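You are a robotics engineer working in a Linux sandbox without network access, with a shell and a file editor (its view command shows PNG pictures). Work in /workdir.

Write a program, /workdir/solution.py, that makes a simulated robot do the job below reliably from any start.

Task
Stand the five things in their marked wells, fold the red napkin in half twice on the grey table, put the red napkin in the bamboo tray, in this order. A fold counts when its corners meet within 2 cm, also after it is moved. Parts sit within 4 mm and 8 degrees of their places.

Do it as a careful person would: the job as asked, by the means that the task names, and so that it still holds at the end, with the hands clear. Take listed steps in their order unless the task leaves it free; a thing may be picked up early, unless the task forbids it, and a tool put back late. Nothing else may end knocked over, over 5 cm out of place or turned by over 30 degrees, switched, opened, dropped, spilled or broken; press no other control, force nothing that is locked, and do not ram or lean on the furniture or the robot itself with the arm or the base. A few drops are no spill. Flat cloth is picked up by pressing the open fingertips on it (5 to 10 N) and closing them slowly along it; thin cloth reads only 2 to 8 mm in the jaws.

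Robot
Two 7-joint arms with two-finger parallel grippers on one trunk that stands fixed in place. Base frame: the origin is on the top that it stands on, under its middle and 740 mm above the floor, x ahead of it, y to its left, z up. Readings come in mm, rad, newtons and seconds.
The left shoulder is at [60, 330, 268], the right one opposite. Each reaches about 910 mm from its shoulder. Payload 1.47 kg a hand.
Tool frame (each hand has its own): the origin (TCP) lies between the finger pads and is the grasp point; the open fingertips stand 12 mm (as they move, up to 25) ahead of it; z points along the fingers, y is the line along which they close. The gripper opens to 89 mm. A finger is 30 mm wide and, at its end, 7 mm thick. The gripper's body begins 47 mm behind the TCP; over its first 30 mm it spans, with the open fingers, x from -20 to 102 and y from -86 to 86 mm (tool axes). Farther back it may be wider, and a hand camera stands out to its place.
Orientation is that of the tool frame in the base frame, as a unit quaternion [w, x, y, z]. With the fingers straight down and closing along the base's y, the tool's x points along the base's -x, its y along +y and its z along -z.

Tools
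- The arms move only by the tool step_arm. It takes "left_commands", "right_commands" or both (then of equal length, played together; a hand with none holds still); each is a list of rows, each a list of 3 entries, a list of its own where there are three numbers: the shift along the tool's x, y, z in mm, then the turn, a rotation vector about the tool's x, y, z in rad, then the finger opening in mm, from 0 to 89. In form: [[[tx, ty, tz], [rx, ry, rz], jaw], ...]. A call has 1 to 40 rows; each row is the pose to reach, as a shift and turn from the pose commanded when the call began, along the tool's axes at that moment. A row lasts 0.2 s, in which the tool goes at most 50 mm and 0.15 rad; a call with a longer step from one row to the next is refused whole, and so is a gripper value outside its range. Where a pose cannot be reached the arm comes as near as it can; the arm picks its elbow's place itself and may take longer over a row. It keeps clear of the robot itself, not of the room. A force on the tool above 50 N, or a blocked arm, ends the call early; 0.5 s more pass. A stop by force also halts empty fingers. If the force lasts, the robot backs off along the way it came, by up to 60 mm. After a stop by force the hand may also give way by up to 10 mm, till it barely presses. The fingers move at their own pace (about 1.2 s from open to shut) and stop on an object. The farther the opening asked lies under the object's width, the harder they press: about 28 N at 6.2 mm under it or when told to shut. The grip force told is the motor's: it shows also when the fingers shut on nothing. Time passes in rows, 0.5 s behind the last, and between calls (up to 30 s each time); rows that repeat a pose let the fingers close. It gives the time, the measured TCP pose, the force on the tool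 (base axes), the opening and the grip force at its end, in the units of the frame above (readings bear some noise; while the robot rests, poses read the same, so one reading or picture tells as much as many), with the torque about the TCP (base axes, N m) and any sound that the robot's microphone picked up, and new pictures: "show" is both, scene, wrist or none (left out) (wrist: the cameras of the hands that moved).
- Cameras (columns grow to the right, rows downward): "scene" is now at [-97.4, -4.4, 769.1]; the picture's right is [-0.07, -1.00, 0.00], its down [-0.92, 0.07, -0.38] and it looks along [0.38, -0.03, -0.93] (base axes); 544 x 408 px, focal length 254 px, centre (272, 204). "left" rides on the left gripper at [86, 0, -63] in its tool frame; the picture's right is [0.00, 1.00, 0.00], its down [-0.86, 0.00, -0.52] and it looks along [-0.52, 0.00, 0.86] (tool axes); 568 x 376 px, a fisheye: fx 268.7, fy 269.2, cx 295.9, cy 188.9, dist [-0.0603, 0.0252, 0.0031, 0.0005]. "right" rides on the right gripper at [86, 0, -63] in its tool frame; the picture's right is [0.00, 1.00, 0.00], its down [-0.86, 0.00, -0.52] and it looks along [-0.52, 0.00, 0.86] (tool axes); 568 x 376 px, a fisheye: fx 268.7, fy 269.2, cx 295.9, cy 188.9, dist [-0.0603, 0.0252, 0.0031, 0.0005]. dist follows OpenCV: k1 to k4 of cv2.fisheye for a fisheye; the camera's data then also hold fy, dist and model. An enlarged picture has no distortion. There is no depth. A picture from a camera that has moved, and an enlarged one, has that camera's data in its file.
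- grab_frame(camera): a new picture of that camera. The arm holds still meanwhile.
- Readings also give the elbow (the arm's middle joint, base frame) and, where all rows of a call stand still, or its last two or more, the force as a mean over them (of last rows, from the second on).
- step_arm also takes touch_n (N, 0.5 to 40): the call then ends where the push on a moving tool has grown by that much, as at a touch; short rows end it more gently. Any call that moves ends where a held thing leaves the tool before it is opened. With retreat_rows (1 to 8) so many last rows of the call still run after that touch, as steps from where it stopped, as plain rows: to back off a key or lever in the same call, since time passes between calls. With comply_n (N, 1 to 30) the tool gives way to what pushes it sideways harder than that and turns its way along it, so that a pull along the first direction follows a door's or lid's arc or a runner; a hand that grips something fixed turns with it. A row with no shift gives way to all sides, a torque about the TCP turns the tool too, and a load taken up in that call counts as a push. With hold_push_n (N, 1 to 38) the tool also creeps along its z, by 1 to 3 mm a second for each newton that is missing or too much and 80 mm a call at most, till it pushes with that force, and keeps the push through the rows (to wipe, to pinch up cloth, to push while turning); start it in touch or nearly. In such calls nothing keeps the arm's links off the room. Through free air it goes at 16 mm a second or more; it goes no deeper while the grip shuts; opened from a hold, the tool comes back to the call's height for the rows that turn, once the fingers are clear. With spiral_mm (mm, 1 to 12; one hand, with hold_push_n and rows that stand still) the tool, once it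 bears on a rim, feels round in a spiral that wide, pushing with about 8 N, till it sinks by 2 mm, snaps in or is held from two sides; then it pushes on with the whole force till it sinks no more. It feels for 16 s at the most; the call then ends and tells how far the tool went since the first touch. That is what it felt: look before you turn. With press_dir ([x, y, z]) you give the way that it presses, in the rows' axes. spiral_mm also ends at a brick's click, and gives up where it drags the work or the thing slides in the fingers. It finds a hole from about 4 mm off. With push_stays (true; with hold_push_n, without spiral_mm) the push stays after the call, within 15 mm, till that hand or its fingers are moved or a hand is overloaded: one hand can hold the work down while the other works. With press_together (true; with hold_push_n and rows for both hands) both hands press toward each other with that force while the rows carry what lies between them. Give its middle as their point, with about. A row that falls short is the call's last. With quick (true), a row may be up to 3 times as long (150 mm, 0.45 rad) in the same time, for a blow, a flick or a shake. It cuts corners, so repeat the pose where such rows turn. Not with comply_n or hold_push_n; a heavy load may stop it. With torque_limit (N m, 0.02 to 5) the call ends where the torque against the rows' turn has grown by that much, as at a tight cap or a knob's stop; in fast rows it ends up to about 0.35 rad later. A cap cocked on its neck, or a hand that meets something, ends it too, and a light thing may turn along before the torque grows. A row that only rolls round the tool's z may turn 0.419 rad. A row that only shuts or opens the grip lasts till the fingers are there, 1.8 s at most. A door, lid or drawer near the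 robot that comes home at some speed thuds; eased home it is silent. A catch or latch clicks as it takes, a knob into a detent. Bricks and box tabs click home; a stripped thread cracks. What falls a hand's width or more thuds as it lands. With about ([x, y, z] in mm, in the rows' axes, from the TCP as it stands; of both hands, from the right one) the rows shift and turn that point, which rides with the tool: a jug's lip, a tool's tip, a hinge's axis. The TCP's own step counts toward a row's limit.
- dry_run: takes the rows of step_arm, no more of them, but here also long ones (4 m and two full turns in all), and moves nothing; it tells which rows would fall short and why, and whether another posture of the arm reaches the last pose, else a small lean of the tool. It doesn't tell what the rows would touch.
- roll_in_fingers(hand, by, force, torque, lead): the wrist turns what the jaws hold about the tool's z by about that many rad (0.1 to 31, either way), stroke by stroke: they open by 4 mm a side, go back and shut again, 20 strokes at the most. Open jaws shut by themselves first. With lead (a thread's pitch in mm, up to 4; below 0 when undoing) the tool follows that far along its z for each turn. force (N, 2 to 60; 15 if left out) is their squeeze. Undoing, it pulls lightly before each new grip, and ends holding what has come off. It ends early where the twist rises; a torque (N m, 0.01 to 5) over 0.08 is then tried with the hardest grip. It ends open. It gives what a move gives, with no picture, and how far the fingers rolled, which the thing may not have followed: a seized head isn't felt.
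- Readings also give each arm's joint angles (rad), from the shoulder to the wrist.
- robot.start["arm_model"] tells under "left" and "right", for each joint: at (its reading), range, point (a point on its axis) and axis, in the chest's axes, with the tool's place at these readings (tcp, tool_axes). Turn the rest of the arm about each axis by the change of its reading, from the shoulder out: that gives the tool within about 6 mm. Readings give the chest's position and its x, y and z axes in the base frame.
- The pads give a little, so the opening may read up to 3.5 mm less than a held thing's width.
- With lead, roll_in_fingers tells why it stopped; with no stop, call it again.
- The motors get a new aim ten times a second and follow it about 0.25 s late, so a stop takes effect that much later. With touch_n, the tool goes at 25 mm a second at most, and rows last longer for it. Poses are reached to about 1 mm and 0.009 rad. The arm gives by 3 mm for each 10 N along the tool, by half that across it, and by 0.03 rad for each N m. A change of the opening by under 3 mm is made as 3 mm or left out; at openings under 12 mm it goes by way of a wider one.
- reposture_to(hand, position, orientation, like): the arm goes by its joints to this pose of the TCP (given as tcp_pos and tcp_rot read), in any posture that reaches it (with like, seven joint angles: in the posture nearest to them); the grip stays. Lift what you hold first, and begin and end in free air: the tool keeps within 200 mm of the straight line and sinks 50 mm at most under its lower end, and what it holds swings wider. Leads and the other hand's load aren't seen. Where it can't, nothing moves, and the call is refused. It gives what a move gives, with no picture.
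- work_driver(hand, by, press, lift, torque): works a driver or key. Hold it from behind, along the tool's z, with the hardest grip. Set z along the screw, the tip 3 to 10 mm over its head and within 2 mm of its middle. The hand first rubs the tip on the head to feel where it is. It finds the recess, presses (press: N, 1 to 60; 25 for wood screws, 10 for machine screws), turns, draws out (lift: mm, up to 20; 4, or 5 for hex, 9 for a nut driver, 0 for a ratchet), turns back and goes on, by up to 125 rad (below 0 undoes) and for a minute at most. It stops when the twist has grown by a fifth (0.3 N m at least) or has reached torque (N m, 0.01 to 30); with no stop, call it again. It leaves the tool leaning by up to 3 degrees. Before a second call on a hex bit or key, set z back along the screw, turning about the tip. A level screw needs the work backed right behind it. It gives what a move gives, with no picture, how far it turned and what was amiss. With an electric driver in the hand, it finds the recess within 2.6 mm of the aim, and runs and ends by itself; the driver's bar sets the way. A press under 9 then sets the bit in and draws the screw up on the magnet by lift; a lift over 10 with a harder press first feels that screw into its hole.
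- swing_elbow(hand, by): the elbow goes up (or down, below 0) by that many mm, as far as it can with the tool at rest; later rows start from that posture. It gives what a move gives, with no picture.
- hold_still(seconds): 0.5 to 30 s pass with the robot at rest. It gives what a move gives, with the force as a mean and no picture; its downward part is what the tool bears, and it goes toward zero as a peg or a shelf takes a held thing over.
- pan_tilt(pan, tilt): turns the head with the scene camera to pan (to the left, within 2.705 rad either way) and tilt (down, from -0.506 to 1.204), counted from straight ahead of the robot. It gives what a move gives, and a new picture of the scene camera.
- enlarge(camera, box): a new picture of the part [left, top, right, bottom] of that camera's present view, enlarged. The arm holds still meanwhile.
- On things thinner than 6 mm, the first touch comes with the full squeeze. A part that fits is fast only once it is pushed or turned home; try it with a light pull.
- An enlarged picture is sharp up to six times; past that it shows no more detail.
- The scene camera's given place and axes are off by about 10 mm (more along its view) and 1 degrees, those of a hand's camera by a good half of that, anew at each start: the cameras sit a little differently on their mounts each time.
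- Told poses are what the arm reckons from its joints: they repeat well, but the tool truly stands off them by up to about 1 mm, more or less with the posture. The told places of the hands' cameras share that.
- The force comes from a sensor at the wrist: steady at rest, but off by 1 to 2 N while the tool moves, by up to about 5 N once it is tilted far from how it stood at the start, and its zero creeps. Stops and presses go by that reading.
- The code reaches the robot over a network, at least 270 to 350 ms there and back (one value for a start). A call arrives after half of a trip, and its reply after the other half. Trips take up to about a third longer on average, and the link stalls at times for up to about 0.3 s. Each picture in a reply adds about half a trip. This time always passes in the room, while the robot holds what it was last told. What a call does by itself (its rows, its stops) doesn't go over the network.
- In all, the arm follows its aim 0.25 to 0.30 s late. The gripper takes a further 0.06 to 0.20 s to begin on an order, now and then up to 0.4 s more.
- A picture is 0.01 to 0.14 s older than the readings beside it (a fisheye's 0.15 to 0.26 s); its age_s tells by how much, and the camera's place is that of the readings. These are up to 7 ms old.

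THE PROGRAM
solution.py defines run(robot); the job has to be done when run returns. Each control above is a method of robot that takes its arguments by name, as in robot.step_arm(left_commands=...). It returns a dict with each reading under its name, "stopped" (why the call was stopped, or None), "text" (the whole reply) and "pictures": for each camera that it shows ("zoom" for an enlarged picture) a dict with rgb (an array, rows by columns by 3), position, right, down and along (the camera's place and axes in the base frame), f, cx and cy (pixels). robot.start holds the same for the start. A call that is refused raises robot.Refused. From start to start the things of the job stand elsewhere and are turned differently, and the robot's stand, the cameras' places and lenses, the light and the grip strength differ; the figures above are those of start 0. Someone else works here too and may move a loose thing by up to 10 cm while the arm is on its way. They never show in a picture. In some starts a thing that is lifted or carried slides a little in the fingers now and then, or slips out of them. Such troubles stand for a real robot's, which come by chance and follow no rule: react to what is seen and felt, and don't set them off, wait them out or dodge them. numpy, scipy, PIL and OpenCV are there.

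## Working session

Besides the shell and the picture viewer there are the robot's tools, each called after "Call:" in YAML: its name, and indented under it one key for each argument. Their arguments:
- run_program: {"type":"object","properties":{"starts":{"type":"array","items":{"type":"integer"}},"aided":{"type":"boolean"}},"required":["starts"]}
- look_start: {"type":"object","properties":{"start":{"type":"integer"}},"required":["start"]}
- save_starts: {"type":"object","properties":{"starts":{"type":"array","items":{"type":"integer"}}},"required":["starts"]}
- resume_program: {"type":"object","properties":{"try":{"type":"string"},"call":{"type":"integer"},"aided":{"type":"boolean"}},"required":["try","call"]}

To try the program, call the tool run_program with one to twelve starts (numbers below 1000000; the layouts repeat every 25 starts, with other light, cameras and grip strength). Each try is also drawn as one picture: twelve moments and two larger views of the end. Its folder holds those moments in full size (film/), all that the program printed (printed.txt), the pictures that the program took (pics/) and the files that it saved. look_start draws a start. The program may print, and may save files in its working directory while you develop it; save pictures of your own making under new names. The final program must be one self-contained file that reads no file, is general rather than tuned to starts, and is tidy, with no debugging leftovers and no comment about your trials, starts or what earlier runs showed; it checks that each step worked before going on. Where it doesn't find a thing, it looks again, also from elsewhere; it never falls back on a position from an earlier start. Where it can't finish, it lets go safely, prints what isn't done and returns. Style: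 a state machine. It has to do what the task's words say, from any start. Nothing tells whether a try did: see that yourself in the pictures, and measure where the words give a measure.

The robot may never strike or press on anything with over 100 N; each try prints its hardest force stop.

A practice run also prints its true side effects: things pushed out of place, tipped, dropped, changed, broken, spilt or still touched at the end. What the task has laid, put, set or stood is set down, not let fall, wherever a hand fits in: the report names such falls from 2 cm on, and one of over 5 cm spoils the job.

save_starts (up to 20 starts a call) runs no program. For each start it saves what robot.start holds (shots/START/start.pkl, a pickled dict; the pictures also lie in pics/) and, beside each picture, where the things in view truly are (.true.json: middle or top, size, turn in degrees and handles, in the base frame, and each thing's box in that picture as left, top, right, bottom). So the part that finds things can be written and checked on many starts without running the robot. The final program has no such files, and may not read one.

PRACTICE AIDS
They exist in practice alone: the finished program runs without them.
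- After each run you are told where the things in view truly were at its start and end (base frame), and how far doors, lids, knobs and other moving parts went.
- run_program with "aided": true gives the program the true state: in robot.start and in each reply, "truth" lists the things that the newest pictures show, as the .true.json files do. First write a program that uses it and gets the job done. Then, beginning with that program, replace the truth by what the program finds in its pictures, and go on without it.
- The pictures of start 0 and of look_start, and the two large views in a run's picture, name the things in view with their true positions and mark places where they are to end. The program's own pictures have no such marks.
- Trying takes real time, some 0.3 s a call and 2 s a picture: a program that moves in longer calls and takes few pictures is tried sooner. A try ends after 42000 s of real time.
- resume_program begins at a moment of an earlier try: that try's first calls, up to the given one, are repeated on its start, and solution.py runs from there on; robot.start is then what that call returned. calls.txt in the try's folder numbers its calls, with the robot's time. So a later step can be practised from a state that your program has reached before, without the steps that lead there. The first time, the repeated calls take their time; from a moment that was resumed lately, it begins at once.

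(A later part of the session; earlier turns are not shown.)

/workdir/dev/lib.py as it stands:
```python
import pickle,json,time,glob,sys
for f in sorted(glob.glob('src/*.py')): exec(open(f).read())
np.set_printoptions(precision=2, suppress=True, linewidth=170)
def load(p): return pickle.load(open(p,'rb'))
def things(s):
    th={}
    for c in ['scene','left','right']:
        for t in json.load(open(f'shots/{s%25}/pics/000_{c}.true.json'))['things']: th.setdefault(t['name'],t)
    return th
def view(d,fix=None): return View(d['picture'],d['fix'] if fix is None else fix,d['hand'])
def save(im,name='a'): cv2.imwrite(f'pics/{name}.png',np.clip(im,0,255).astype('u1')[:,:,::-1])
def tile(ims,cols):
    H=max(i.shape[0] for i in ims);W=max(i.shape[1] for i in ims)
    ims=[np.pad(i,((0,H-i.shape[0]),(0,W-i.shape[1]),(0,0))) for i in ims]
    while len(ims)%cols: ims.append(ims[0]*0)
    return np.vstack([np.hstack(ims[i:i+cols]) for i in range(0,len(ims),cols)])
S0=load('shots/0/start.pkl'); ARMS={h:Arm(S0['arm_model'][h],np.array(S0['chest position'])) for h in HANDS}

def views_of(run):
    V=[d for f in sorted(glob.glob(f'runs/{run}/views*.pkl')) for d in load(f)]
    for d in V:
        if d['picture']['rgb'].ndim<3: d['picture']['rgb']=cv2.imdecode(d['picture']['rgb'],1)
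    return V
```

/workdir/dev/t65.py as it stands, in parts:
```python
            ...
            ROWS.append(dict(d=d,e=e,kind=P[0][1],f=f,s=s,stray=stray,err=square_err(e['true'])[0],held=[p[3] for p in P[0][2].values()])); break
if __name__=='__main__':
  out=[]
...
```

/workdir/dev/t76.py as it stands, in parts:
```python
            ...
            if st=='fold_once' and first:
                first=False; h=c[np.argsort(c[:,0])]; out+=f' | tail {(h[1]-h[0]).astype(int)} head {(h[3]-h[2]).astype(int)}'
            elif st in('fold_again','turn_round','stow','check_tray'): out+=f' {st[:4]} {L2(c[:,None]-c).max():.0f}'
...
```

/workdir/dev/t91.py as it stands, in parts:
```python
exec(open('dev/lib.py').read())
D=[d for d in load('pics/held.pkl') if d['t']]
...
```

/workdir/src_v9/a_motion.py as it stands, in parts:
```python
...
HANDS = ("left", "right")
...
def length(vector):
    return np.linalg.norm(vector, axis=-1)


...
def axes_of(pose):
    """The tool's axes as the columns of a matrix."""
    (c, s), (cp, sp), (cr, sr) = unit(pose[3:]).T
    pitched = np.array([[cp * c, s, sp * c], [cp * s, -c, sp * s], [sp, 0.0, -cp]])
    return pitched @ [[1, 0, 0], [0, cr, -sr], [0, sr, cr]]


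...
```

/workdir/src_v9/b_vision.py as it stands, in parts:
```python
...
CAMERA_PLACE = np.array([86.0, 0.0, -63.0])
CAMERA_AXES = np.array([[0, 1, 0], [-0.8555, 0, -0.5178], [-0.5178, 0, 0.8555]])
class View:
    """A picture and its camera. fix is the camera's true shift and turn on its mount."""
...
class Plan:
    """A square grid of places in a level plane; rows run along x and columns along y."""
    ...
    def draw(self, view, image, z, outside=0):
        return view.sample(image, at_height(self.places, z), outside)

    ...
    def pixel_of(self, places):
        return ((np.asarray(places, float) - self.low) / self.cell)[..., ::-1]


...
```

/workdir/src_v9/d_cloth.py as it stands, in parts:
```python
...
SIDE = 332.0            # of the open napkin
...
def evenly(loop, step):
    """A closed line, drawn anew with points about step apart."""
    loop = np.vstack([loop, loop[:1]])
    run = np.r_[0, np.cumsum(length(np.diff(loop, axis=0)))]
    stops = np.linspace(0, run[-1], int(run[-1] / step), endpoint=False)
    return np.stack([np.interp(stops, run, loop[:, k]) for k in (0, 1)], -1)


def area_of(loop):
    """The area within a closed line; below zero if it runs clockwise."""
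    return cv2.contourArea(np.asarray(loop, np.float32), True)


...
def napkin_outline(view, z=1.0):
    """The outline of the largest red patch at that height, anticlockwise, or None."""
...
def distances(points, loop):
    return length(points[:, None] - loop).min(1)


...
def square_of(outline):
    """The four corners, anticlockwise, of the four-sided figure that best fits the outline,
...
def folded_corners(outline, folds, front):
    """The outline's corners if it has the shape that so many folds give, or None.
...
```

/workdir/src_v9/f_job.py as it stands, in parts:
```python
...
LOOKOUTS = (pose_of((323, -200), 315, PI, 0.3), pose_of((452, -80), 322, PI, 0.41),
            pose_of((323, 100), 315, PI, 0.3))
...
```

View /workdir/runs/067_start98/film.png

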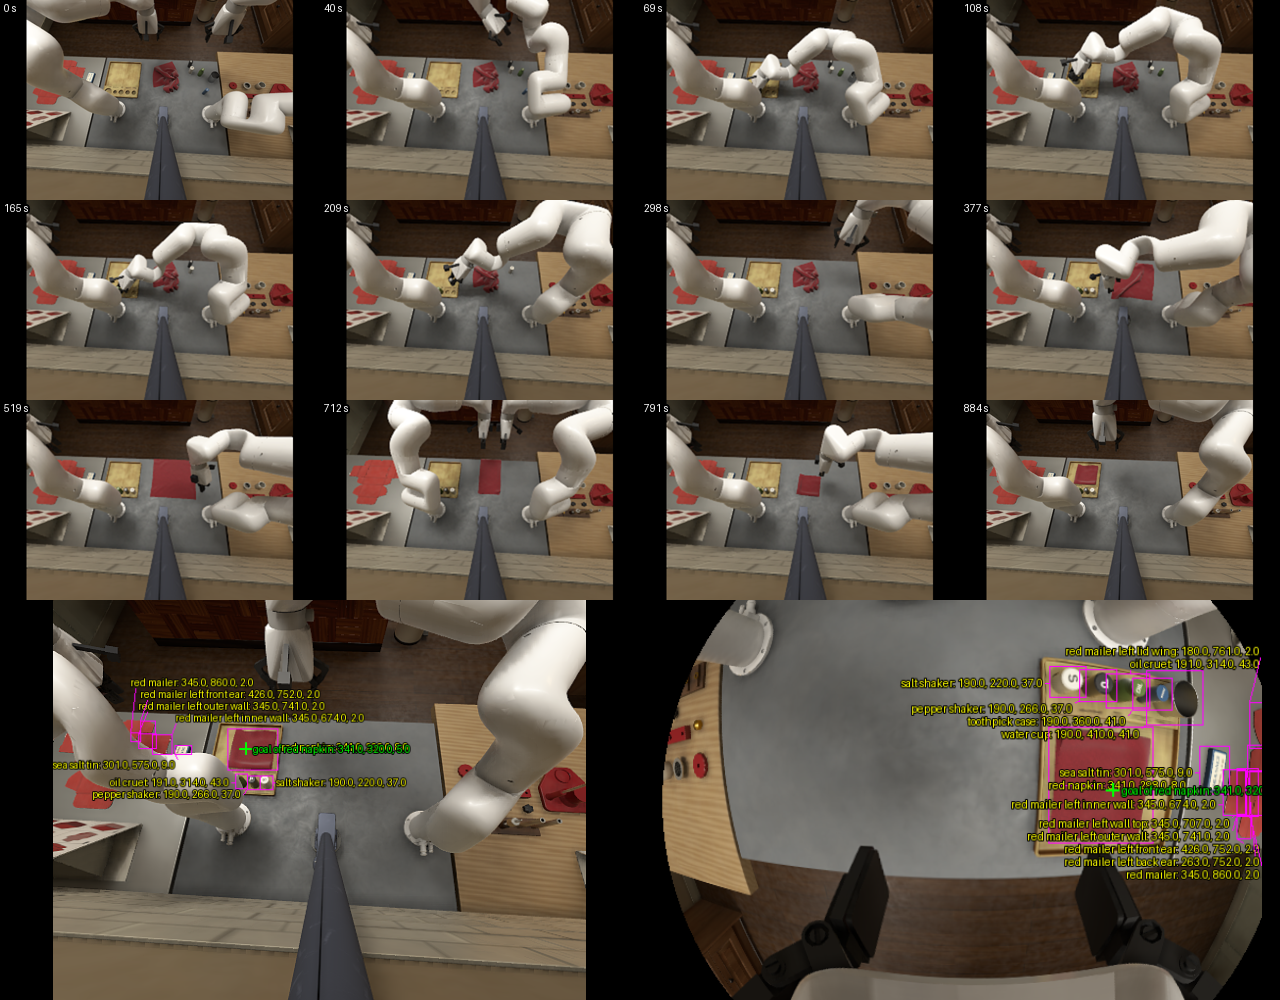

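View /workdir/runs/067_start105/film.png

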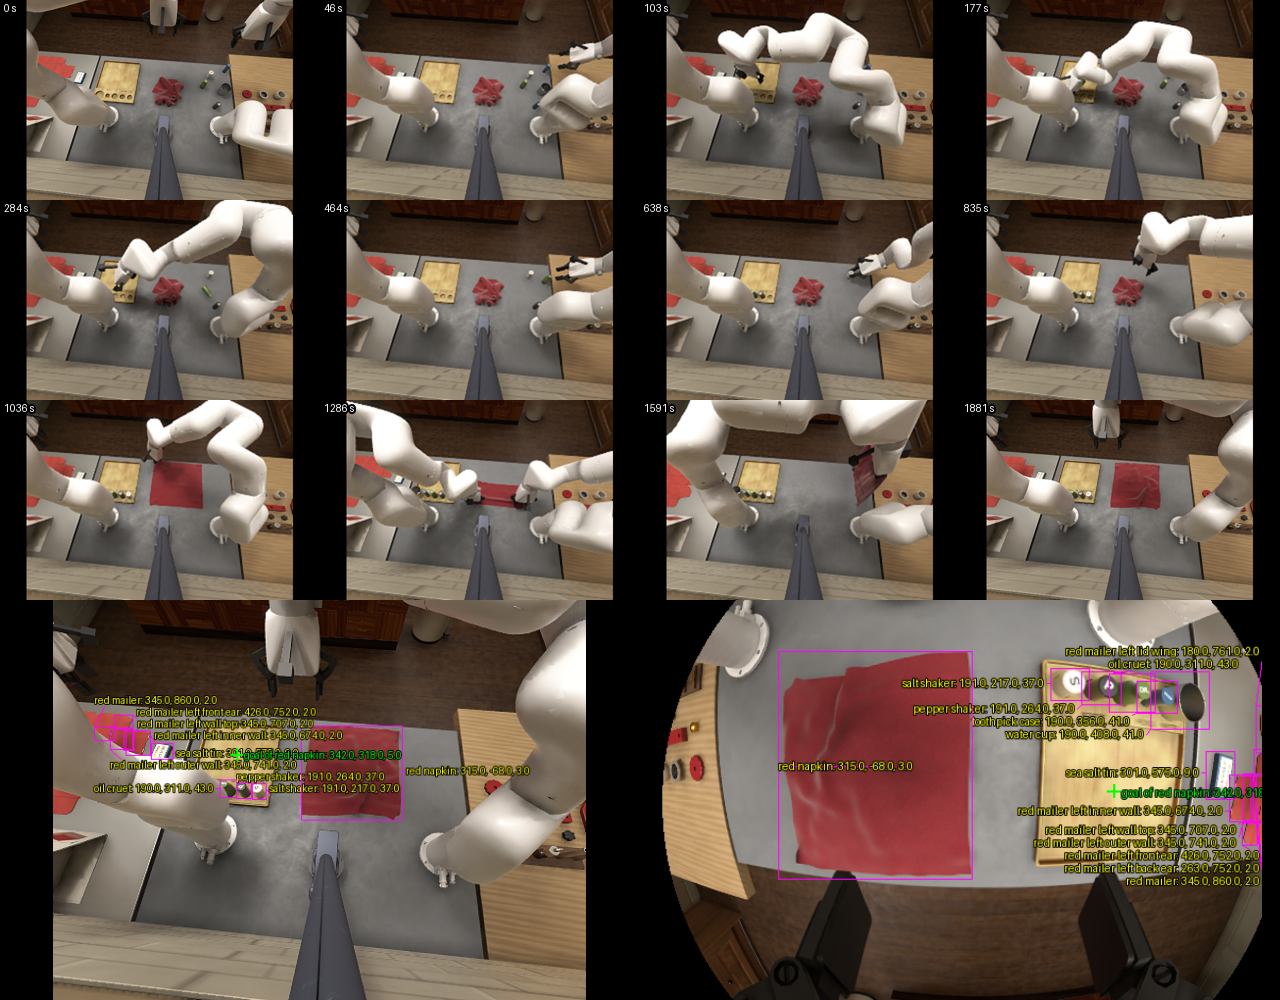

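```bash
cd /workdir; ls runs/067_start105/pics | sed -n '1,6p;150,175p' | tr '\n' ' '; echo; cat runs/067_start105/pics/$(ls runs/067_start105/pics | grep json | sed -n 120p); echo; awk '{print $1,$2,$4}' runs/067_start105/calls.txt | sed -n '440,470p' | tr '\n' ';'
```

```text
000_left.json 000_left.png 000_right.json 000_right.png 000_scene.json 000_scene.png 338_right.png 341_right.json 341_right.png 345_right.json 345_right.png 349_right.json 349_right.png 354_zoom.json 354_zoom.png 362_right.json 362_right.png 365_right.json 365_right.png 368_right.json 368_right.png 371_right.json 371_right.png 376_right.json 376_right.png 385_right.json 385_right.png 388_zoom.json 388_zoom.png 391_zoom.json 391_zoom.png 394_zoom.json 
{"position": [257.8, -201.0, 398.5], "right": [-0.0009, 1.0, 0.0021], "down": [0.9706, 0.0004, 0.2408], "along": [0.2408, 0.0023, -0.9706], "f": 268.7, "cx": 295.9, "cy": 188.9, "fy": 269.2, "dist": [-0.0603, 0.0252, 0.0031, 0.0005], "model": "fisheye", "age_s": 0.225}
440 844.9 dry_run;441 846.3 hold_still;442 846.6 grab_frame;443 848.8 step_arm;444 861.7 step_arm;445 862.9 step_arm;446 864.7 step_arm;447 866.0 step_arm;448 873.7 step_arm;449 874.8 step_arm;450 880.6 step_arm;451 886.3 step_arm;452 890.6 step_arm;453 892.3 step_arm;454 898.0 step_arm;455 900.0 step_arm;456 906.2 reposture_to;457 909.5 step_arm;458 910.9 hold_still;459 911.2 grab_frame;460 913.9 step_arm;461 915.3 hold_still;462 915.6 grab_frame;463 918.5 step_arm;464 919.8 hold_still;465 920.2 grab_frame;466 925.7 step_arm;467 926.9 step_arm;468 931.4 reposture_to;469 932.9 step_arm;470 933.2 dry_run;
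```

```bash
cd /workdir; cat > dev/cv.py <<'EOF'
"""cv.py RUN first [cols]: clean-run napkin views as plans"""
exec(open('dev/lib.py').read())
import os
def pics_of(run):
    out=[]
    for f in sorted(glob.glob(f'runs/{run}/pics/*.json'),key=lambda f:int(os.path.basename(f).split('_')[0])):
        if 'true' in f: continue
        p=json.load(open(f)); p['file']=f[:-5]+'.png'; p['n']=int(os.path.basename(f).split('_')[0]); p['cam']=os.path.basename(f).split('_')[1][:-5]; out.append(p)
    return out
def cview(p,fix=np.zeros(6)):
    q=dict(p,rgb=cv2.imread(p['file'])[:,:,::-1]); hand=None
    if p['cam'] in HANDS:
        ax=(np.linalg.inv(CAMERA_AXES)@np.array([p['right'],p['down'],p['along']])).T; hand=(np.array(p['position'])-ax@CAMERA_PLACE,ax,89.)
    return View(q,fix,hand)
def is_look(p,i): return p['cam']=='right' and length(np.array(p['position'])-(LOOKOUTS[i][:3]+axes_of(LOOKOUTS[i])@CAMERA_PLACE))<5
if __name__=='__main__' and sys.argv[0].endswith('cv.py'):
    ims=[]; P=Plan((80,-360),(580,180),2.0)
    for p in pics_of(sys.argv[1]):
        if p['n']>=int(sys.argv[2]) and is_look(p,1):
            v=cview(p); im=np.clip(P.draw(v,v.rgb,1.0)[::-1,::-1]*1.2,0,255).astype('u1').copy(); o=napkin_outline(v)
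            cv2.putText(im,f"{p['n']} {area_of(o)/SIDE**2 if o is not None else 0:.2f}",(3,14),0,0.5,(0,0,255),1); ims.append(im)
    save(tile(ims,int(sys.argv[3]) if len(sys.argv)>3 else 5))
EOF
python3 dev/cv.py 067_start105 420
```

```text
(no output)
```

View /workdir/pics/a.png

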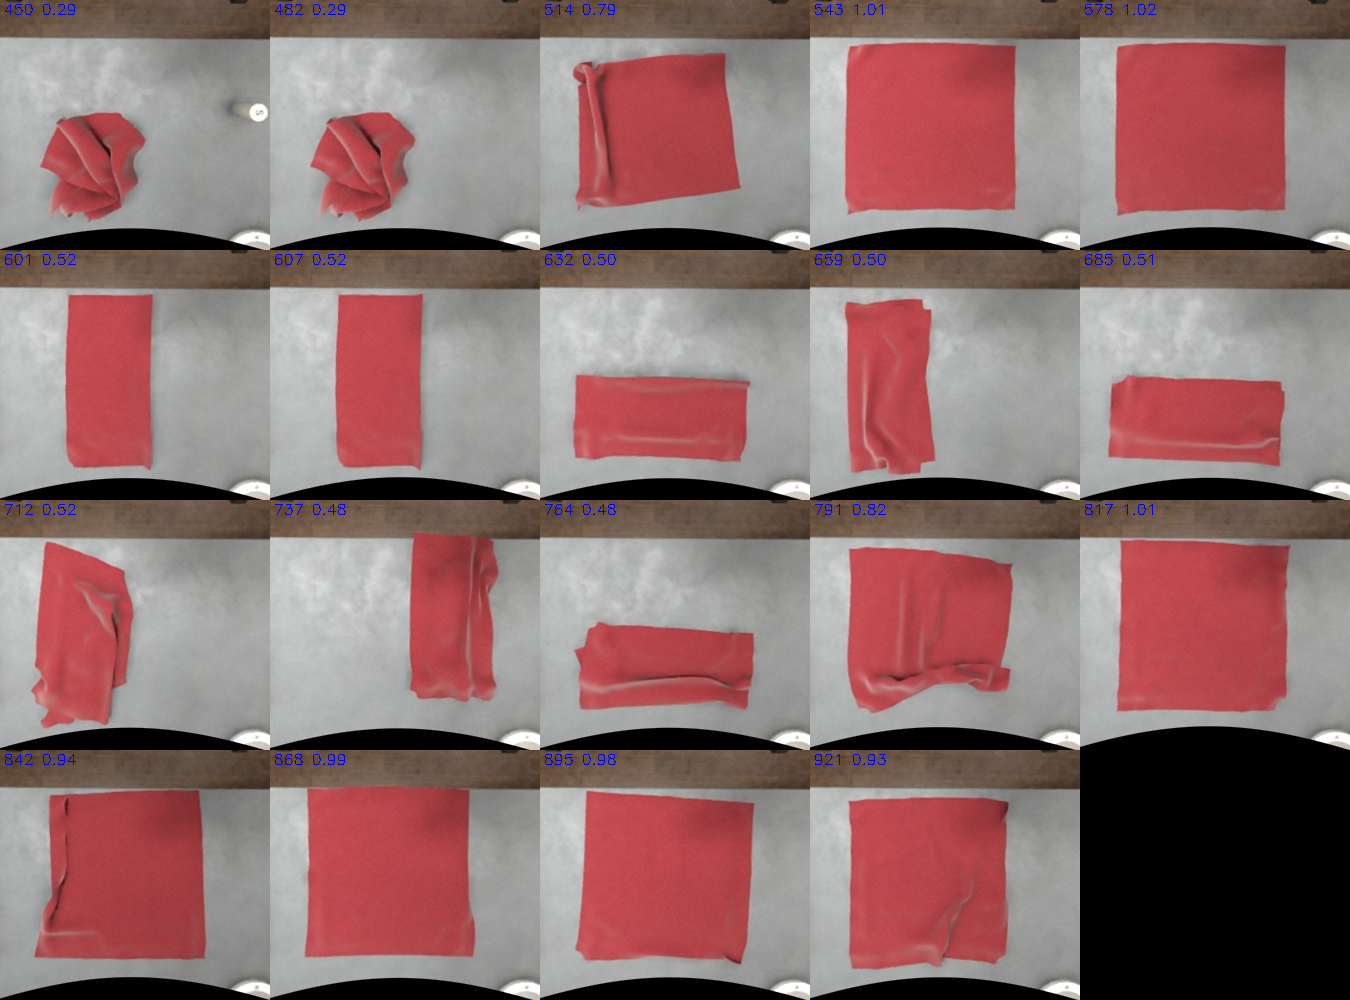

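```bash
cd /workdir; cat > dev/t92.py <<'EOF'
exec(open('dev/cv.py').read().split("if __name__")[0])
R=[]
for r in sorted(glob.glob('runs/06[456]*')):
    run=os.path.basename(r)
    if not os.path.exists(r+'/views.pkl'): continue
    V=[d for f in sorted(glob.glob(f'runs/{run}/views*.pkl')) for d in load(f)]
    V=[d for d in V if 'hand' in d]
    for i,d in enumerate(V):
        if d['tag']=='survey_napkin' and V[i-1]['tag']=='fold_once':
            d['picture']['rgb']=cv2.imdecode(d['picture']['rgb'],1); t=[t for t in d['truth'] if t['name']=='red napkin'][0]
            nxt=next((e['tag'] for e in V[i:] if e['tag']!='survey_napkin'),None)
            R.append(dict(run=run,v=(d['picture'],d['fix'],d['hand']),c=np.array(t['own_corners']),nxt=nxt))
for r in sorted(glob.glob('runs/067*')):
    run=os.path.basename(r); Ps=[p for p in pics_of(run) if is_look(p,1)]; last=0
    for p in Ps:
        v=cview(p); o=napkin_outline(v,2.0); a=0 if o is None else area_of(o)/SIDE**2
        if last>0.95 and 0.4<a<0.62: R.append(dict(run=run,v=(v.picture,np.zeros(6),v.hand),c=None,nxt=p['n']))
        last=a
pickle.dump(R,open('pics/once.pkl','wb'))
EOF
python3 dev/t92.py; cat > dev/t93.py <<'EOF'
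exec(open('dev/lib.py').read())
R=load('pics/once.pkl'); ims=[]
for r in R:
    v=View(*r['v']); o=napkin_outline(v,2.0); cs,stray=square_of(o); ok=folded_corners(o,1,500.5) is not None
    e=''
    if r['c'] is not None:
        h=r['c'][np.argsort(r['c'][:,0])]; e=f'tail {(h[1]-h[0]).astype(int)} head {(h[3]-h[2]).astype(int)}'
    fr=evenly(cs,2.0); d1=distances(o,fr); d2=distances(fr,o); w=o[d1.argmax()] if d1.max()>d2.max() else fr[d2.argmax()]
    print(r['run'],r['nxt'],'ok' if ok else 'REJ',round(stray,1),length(cs-np.roll(cs,1,0)).round(),'at',w.round(),e)
    if stray>8.5 or not ok:
        P=Plan((120,-170),(520,110),1.3); im=np.clip(P.draw(v,v.rgb,2.0)[::-1,::-1]*1.2,0,255).astype('u1').copy()
        for k in [] if r['c'] is None else r['c']:
            p=P.pixel_of(k[:2]); cv2.circle(im,(int(im.shape[1]-1-p[0]),int(im.shape[0]-1-p[1])),2,(0,255,255),-1)
        cv2.putText(im,f"{r['run'][:3]} {r['run'][9:]} {stray:.1f} {'ok' if ok else 'REJ'}",(3,14),0,0.5,(0,0,255),1); ims.append(im)
save(tile(ims,7))
EOF
python3 dev/t93.py
```

```text
064_start59 spread REJ 19.0 [342. 168. 334. 162.] at [474.  70.] tail [ 7 -2  0] head [25  2  0]
064_start59 spread REJ 19.1 [342. 164. 334. 167.] at [129.  66.] tail [25  2  0] head [5 1 2]
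064_start60 slide_out REJ 11.9 [162. 331. 168. 344.] at [128.  65.] tail [12  5  2] head [6 3 0]
064_start61 spread REJ 22.9 [ 80. 324. 193. 305.] at [294. -32.] tail [ 11 -14  -1] head [ 2  0 -6]
064_start62 slide_out ok 6.9 [340. 169. 335. 167.] at [129.  67.] tail [ 1  0 -4] head [1 1 0]
064_start63 slide_out ok 6.8 [344. 169. 333. 165.] at [475.  71.] tail [ 1  1 -7] head [ 7  1 -7]
064_start64 slide_out REJ 11.6 [336. 166. 334. 167.] at [466.  23.] tail [10  5 10] head [17 23  1]
064_start65 spread REJ 13.4 [341. 161. 316. 168.] at [ 267. -125.] tail [ 1 -3  0] head [ 4 -1  0]
064_start65 spread REJ 27.9 [167. 272.  71. 218.] at [502.  -4.] tail [13 10 -2] head [  8  -3 -15]
064_start67 slide_out ok 8.6 [341. 164. 328. 167.] at [130.  65.] tail [ 6 -1  5] head [10  2  0]
064_start68 slide_out ok 5.7 [338. 166. 333. 167.] at [138.  68.] tail [7 5 1] head [3 5 1]
064_start69 slide_out ok 7.5 [338. 169. 331. 167.] at [135.  68.] tail [5 1 0] head [29  6  6]
064_start70 slide_out ok 5.9 [338. 168. 335. 164.] at [130. -99.] tail [5 6 1] head [10  0  1]
065_start71 spread REJ 11.3 [166. 344. 166. 342.] at [ 139. -130.] tail [ 6 -3 -1] head [ 15   7 -21]
065_start71 slide_out ok 3.8 [336. 168. 342. 165.] at [142.  37.] tail [ 21 -18   0] head [2 4 1]
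065_start72 slide_out ok 5.1 [337. 168. 340. 164.] at [142.  38.] tail [5 0 0] head [2 5 2]
065_start73 slide_out ok 5.9 [167. 342. 165. 332.] at [480.  38.] tail [2 1 1] head [ 3 -3  3]
065_start74 spread REJ 10.6 [343. 165. 337. 165.] at [140.  32.] tail [14  3  8] head [7 1 0]
065_start74 slide_out ok 6.5 [342. 167. 332. 164.] at [144.  34.] tail [ 3  1 -3] head [12 -1 -8]
065_start76 slide_out ok 5.8 [343. 168. 337. 165.] at [486.  38.] tail [ 6 -4 -1] head [12 -1  0]
065_start77 spread REJ 10.7 [345. 163. 336. 167.] at [138.  35.] tail [11  4  0] head [6 3 0]
065_start77 slide_out ok 9.8 [337. 166. 337. 164.] at [141.  37.] tail [5 6 0] head [11  0  0]
065_start78 slide_out ok 8.3 [335. 165. 338. 167.] at [479.  41.] tail [ 3 -1 -3] head [ 4 -2  0]
065_start79 spread REJ 13.3 [343. 165. 340. 166.] at [138.  36.] tail [10 11 -1] head [9 7 0]
065_start79 slide_out ok 5.2 [332. 167. 342. 164.] at [150.  37.] tail [ 1 -1  1] head [10  2  0]
065_start80 spread REJ 10.5 [340. 166. 337. 166.] at [141.  37.] tail [10  5  2] head [3 6 0]
065_start80 slide_out ok 7.0 [336. 167. 338. 166.] at [143.  38.] tail [2 2 0] head [4 4 3]
065_start81 slide_out ok 9.9 [340. 166. 337. 165.] at [143.  37.] tail [8 8 0] head [11  1  0]
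065_start82 slide_out ok 7.1 [338. 166. 337. 164.] at [140.  34.] tail [8 5 3] head [0 0 1]
066_start83 slide_out ok 8.4 [342. 163. 336. 167.] at [141.  31.] tail [10  0 10] head [4 6 1]
066_start84 slide_out ok 6.0 [336. 165. 341. 165.] at [145.  35.] tail [5 9 0] head [1 4 0]
066_start85 spread REJ 12.7 [343. 165. 334. 167.] at [139.  35.] tail [20  6  0] head [6 4 0]
066_start85 slide_out ok 3.9 [333. 167. 339. 166.] at [150.  38.] tail [1 1 2] head [4 2 1]
066_start87 slide_out ok 9.4 [339. 166. 340. 164.] at [146.  37.] tail [0 3 0] head [ 2 -3  0]
066_start88 spread REJ 12.7 [341. 166. 335. 165.] at [138.  37.] tail [14  5  9] head [5 5 0]
066_start88 slide_out ok 4.0 [334. 168. 339. 168.] at [148.  38.] tail [ 1 -1  1] head [9 1 0]
066_start90 slide_out ok 5.3 [345. 168. 341. 165.] at [486.  -7.] tail [ 8 -2 -1] head [11 -1  0]
066_start91 slide_out ok 4.0 [338. 167. 338. 166.] at [484.  41.] tail [ 2 -3 -1] head [ 2 -3 -1]
066_start92 slide_out ok 5.5 [339. 168. 340. 165.] at [482.  39.] tail [ 2 -3 -1] head [ 3  2 -6]
066_start93 slide_out ok 4.5 [335. 168. 337. 165.] at [146.  38.] tail [ 0 -1  0] head [8 5 0]
067_start100 330 ok 7.5 [337. 164. 333. 165.] at [146.  40.] 
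067_start101 357 ok 5.5 [341. 170. 339. 166.] at [147.  44.] 
067_start102 310 ok 9.0 [334. 163. 327. 164.] at [157.  34.] 
067_start103 427 ok 6.4 [168. 339. 166. 339.] at [483.  38.] 
067_start104 308 ok 10.3 [164. 334. 165. 339.] at [141.  40.] 
067_start105 601 REJ 12.6 [168. 342. 167. 343.] at [145.  46.] 
067_start106 307 ok 4.9 [162. 329. 161. 329.] at [ 149. -118.] 
067_start95 343 ok 5.2 [333. 167. 337. 164.] at [480.  37.] 
067_start96 442 ok 8.3 [166. 343. 169. 343.] at [142.  36.] 
067_start98 343 ok 6.3 [162. 326. 161. 329.] at [ 149. -118.] 
067_start99 393 ok 6.4 [335. 164. 333. 165.] at [ 150. -128.] 
```

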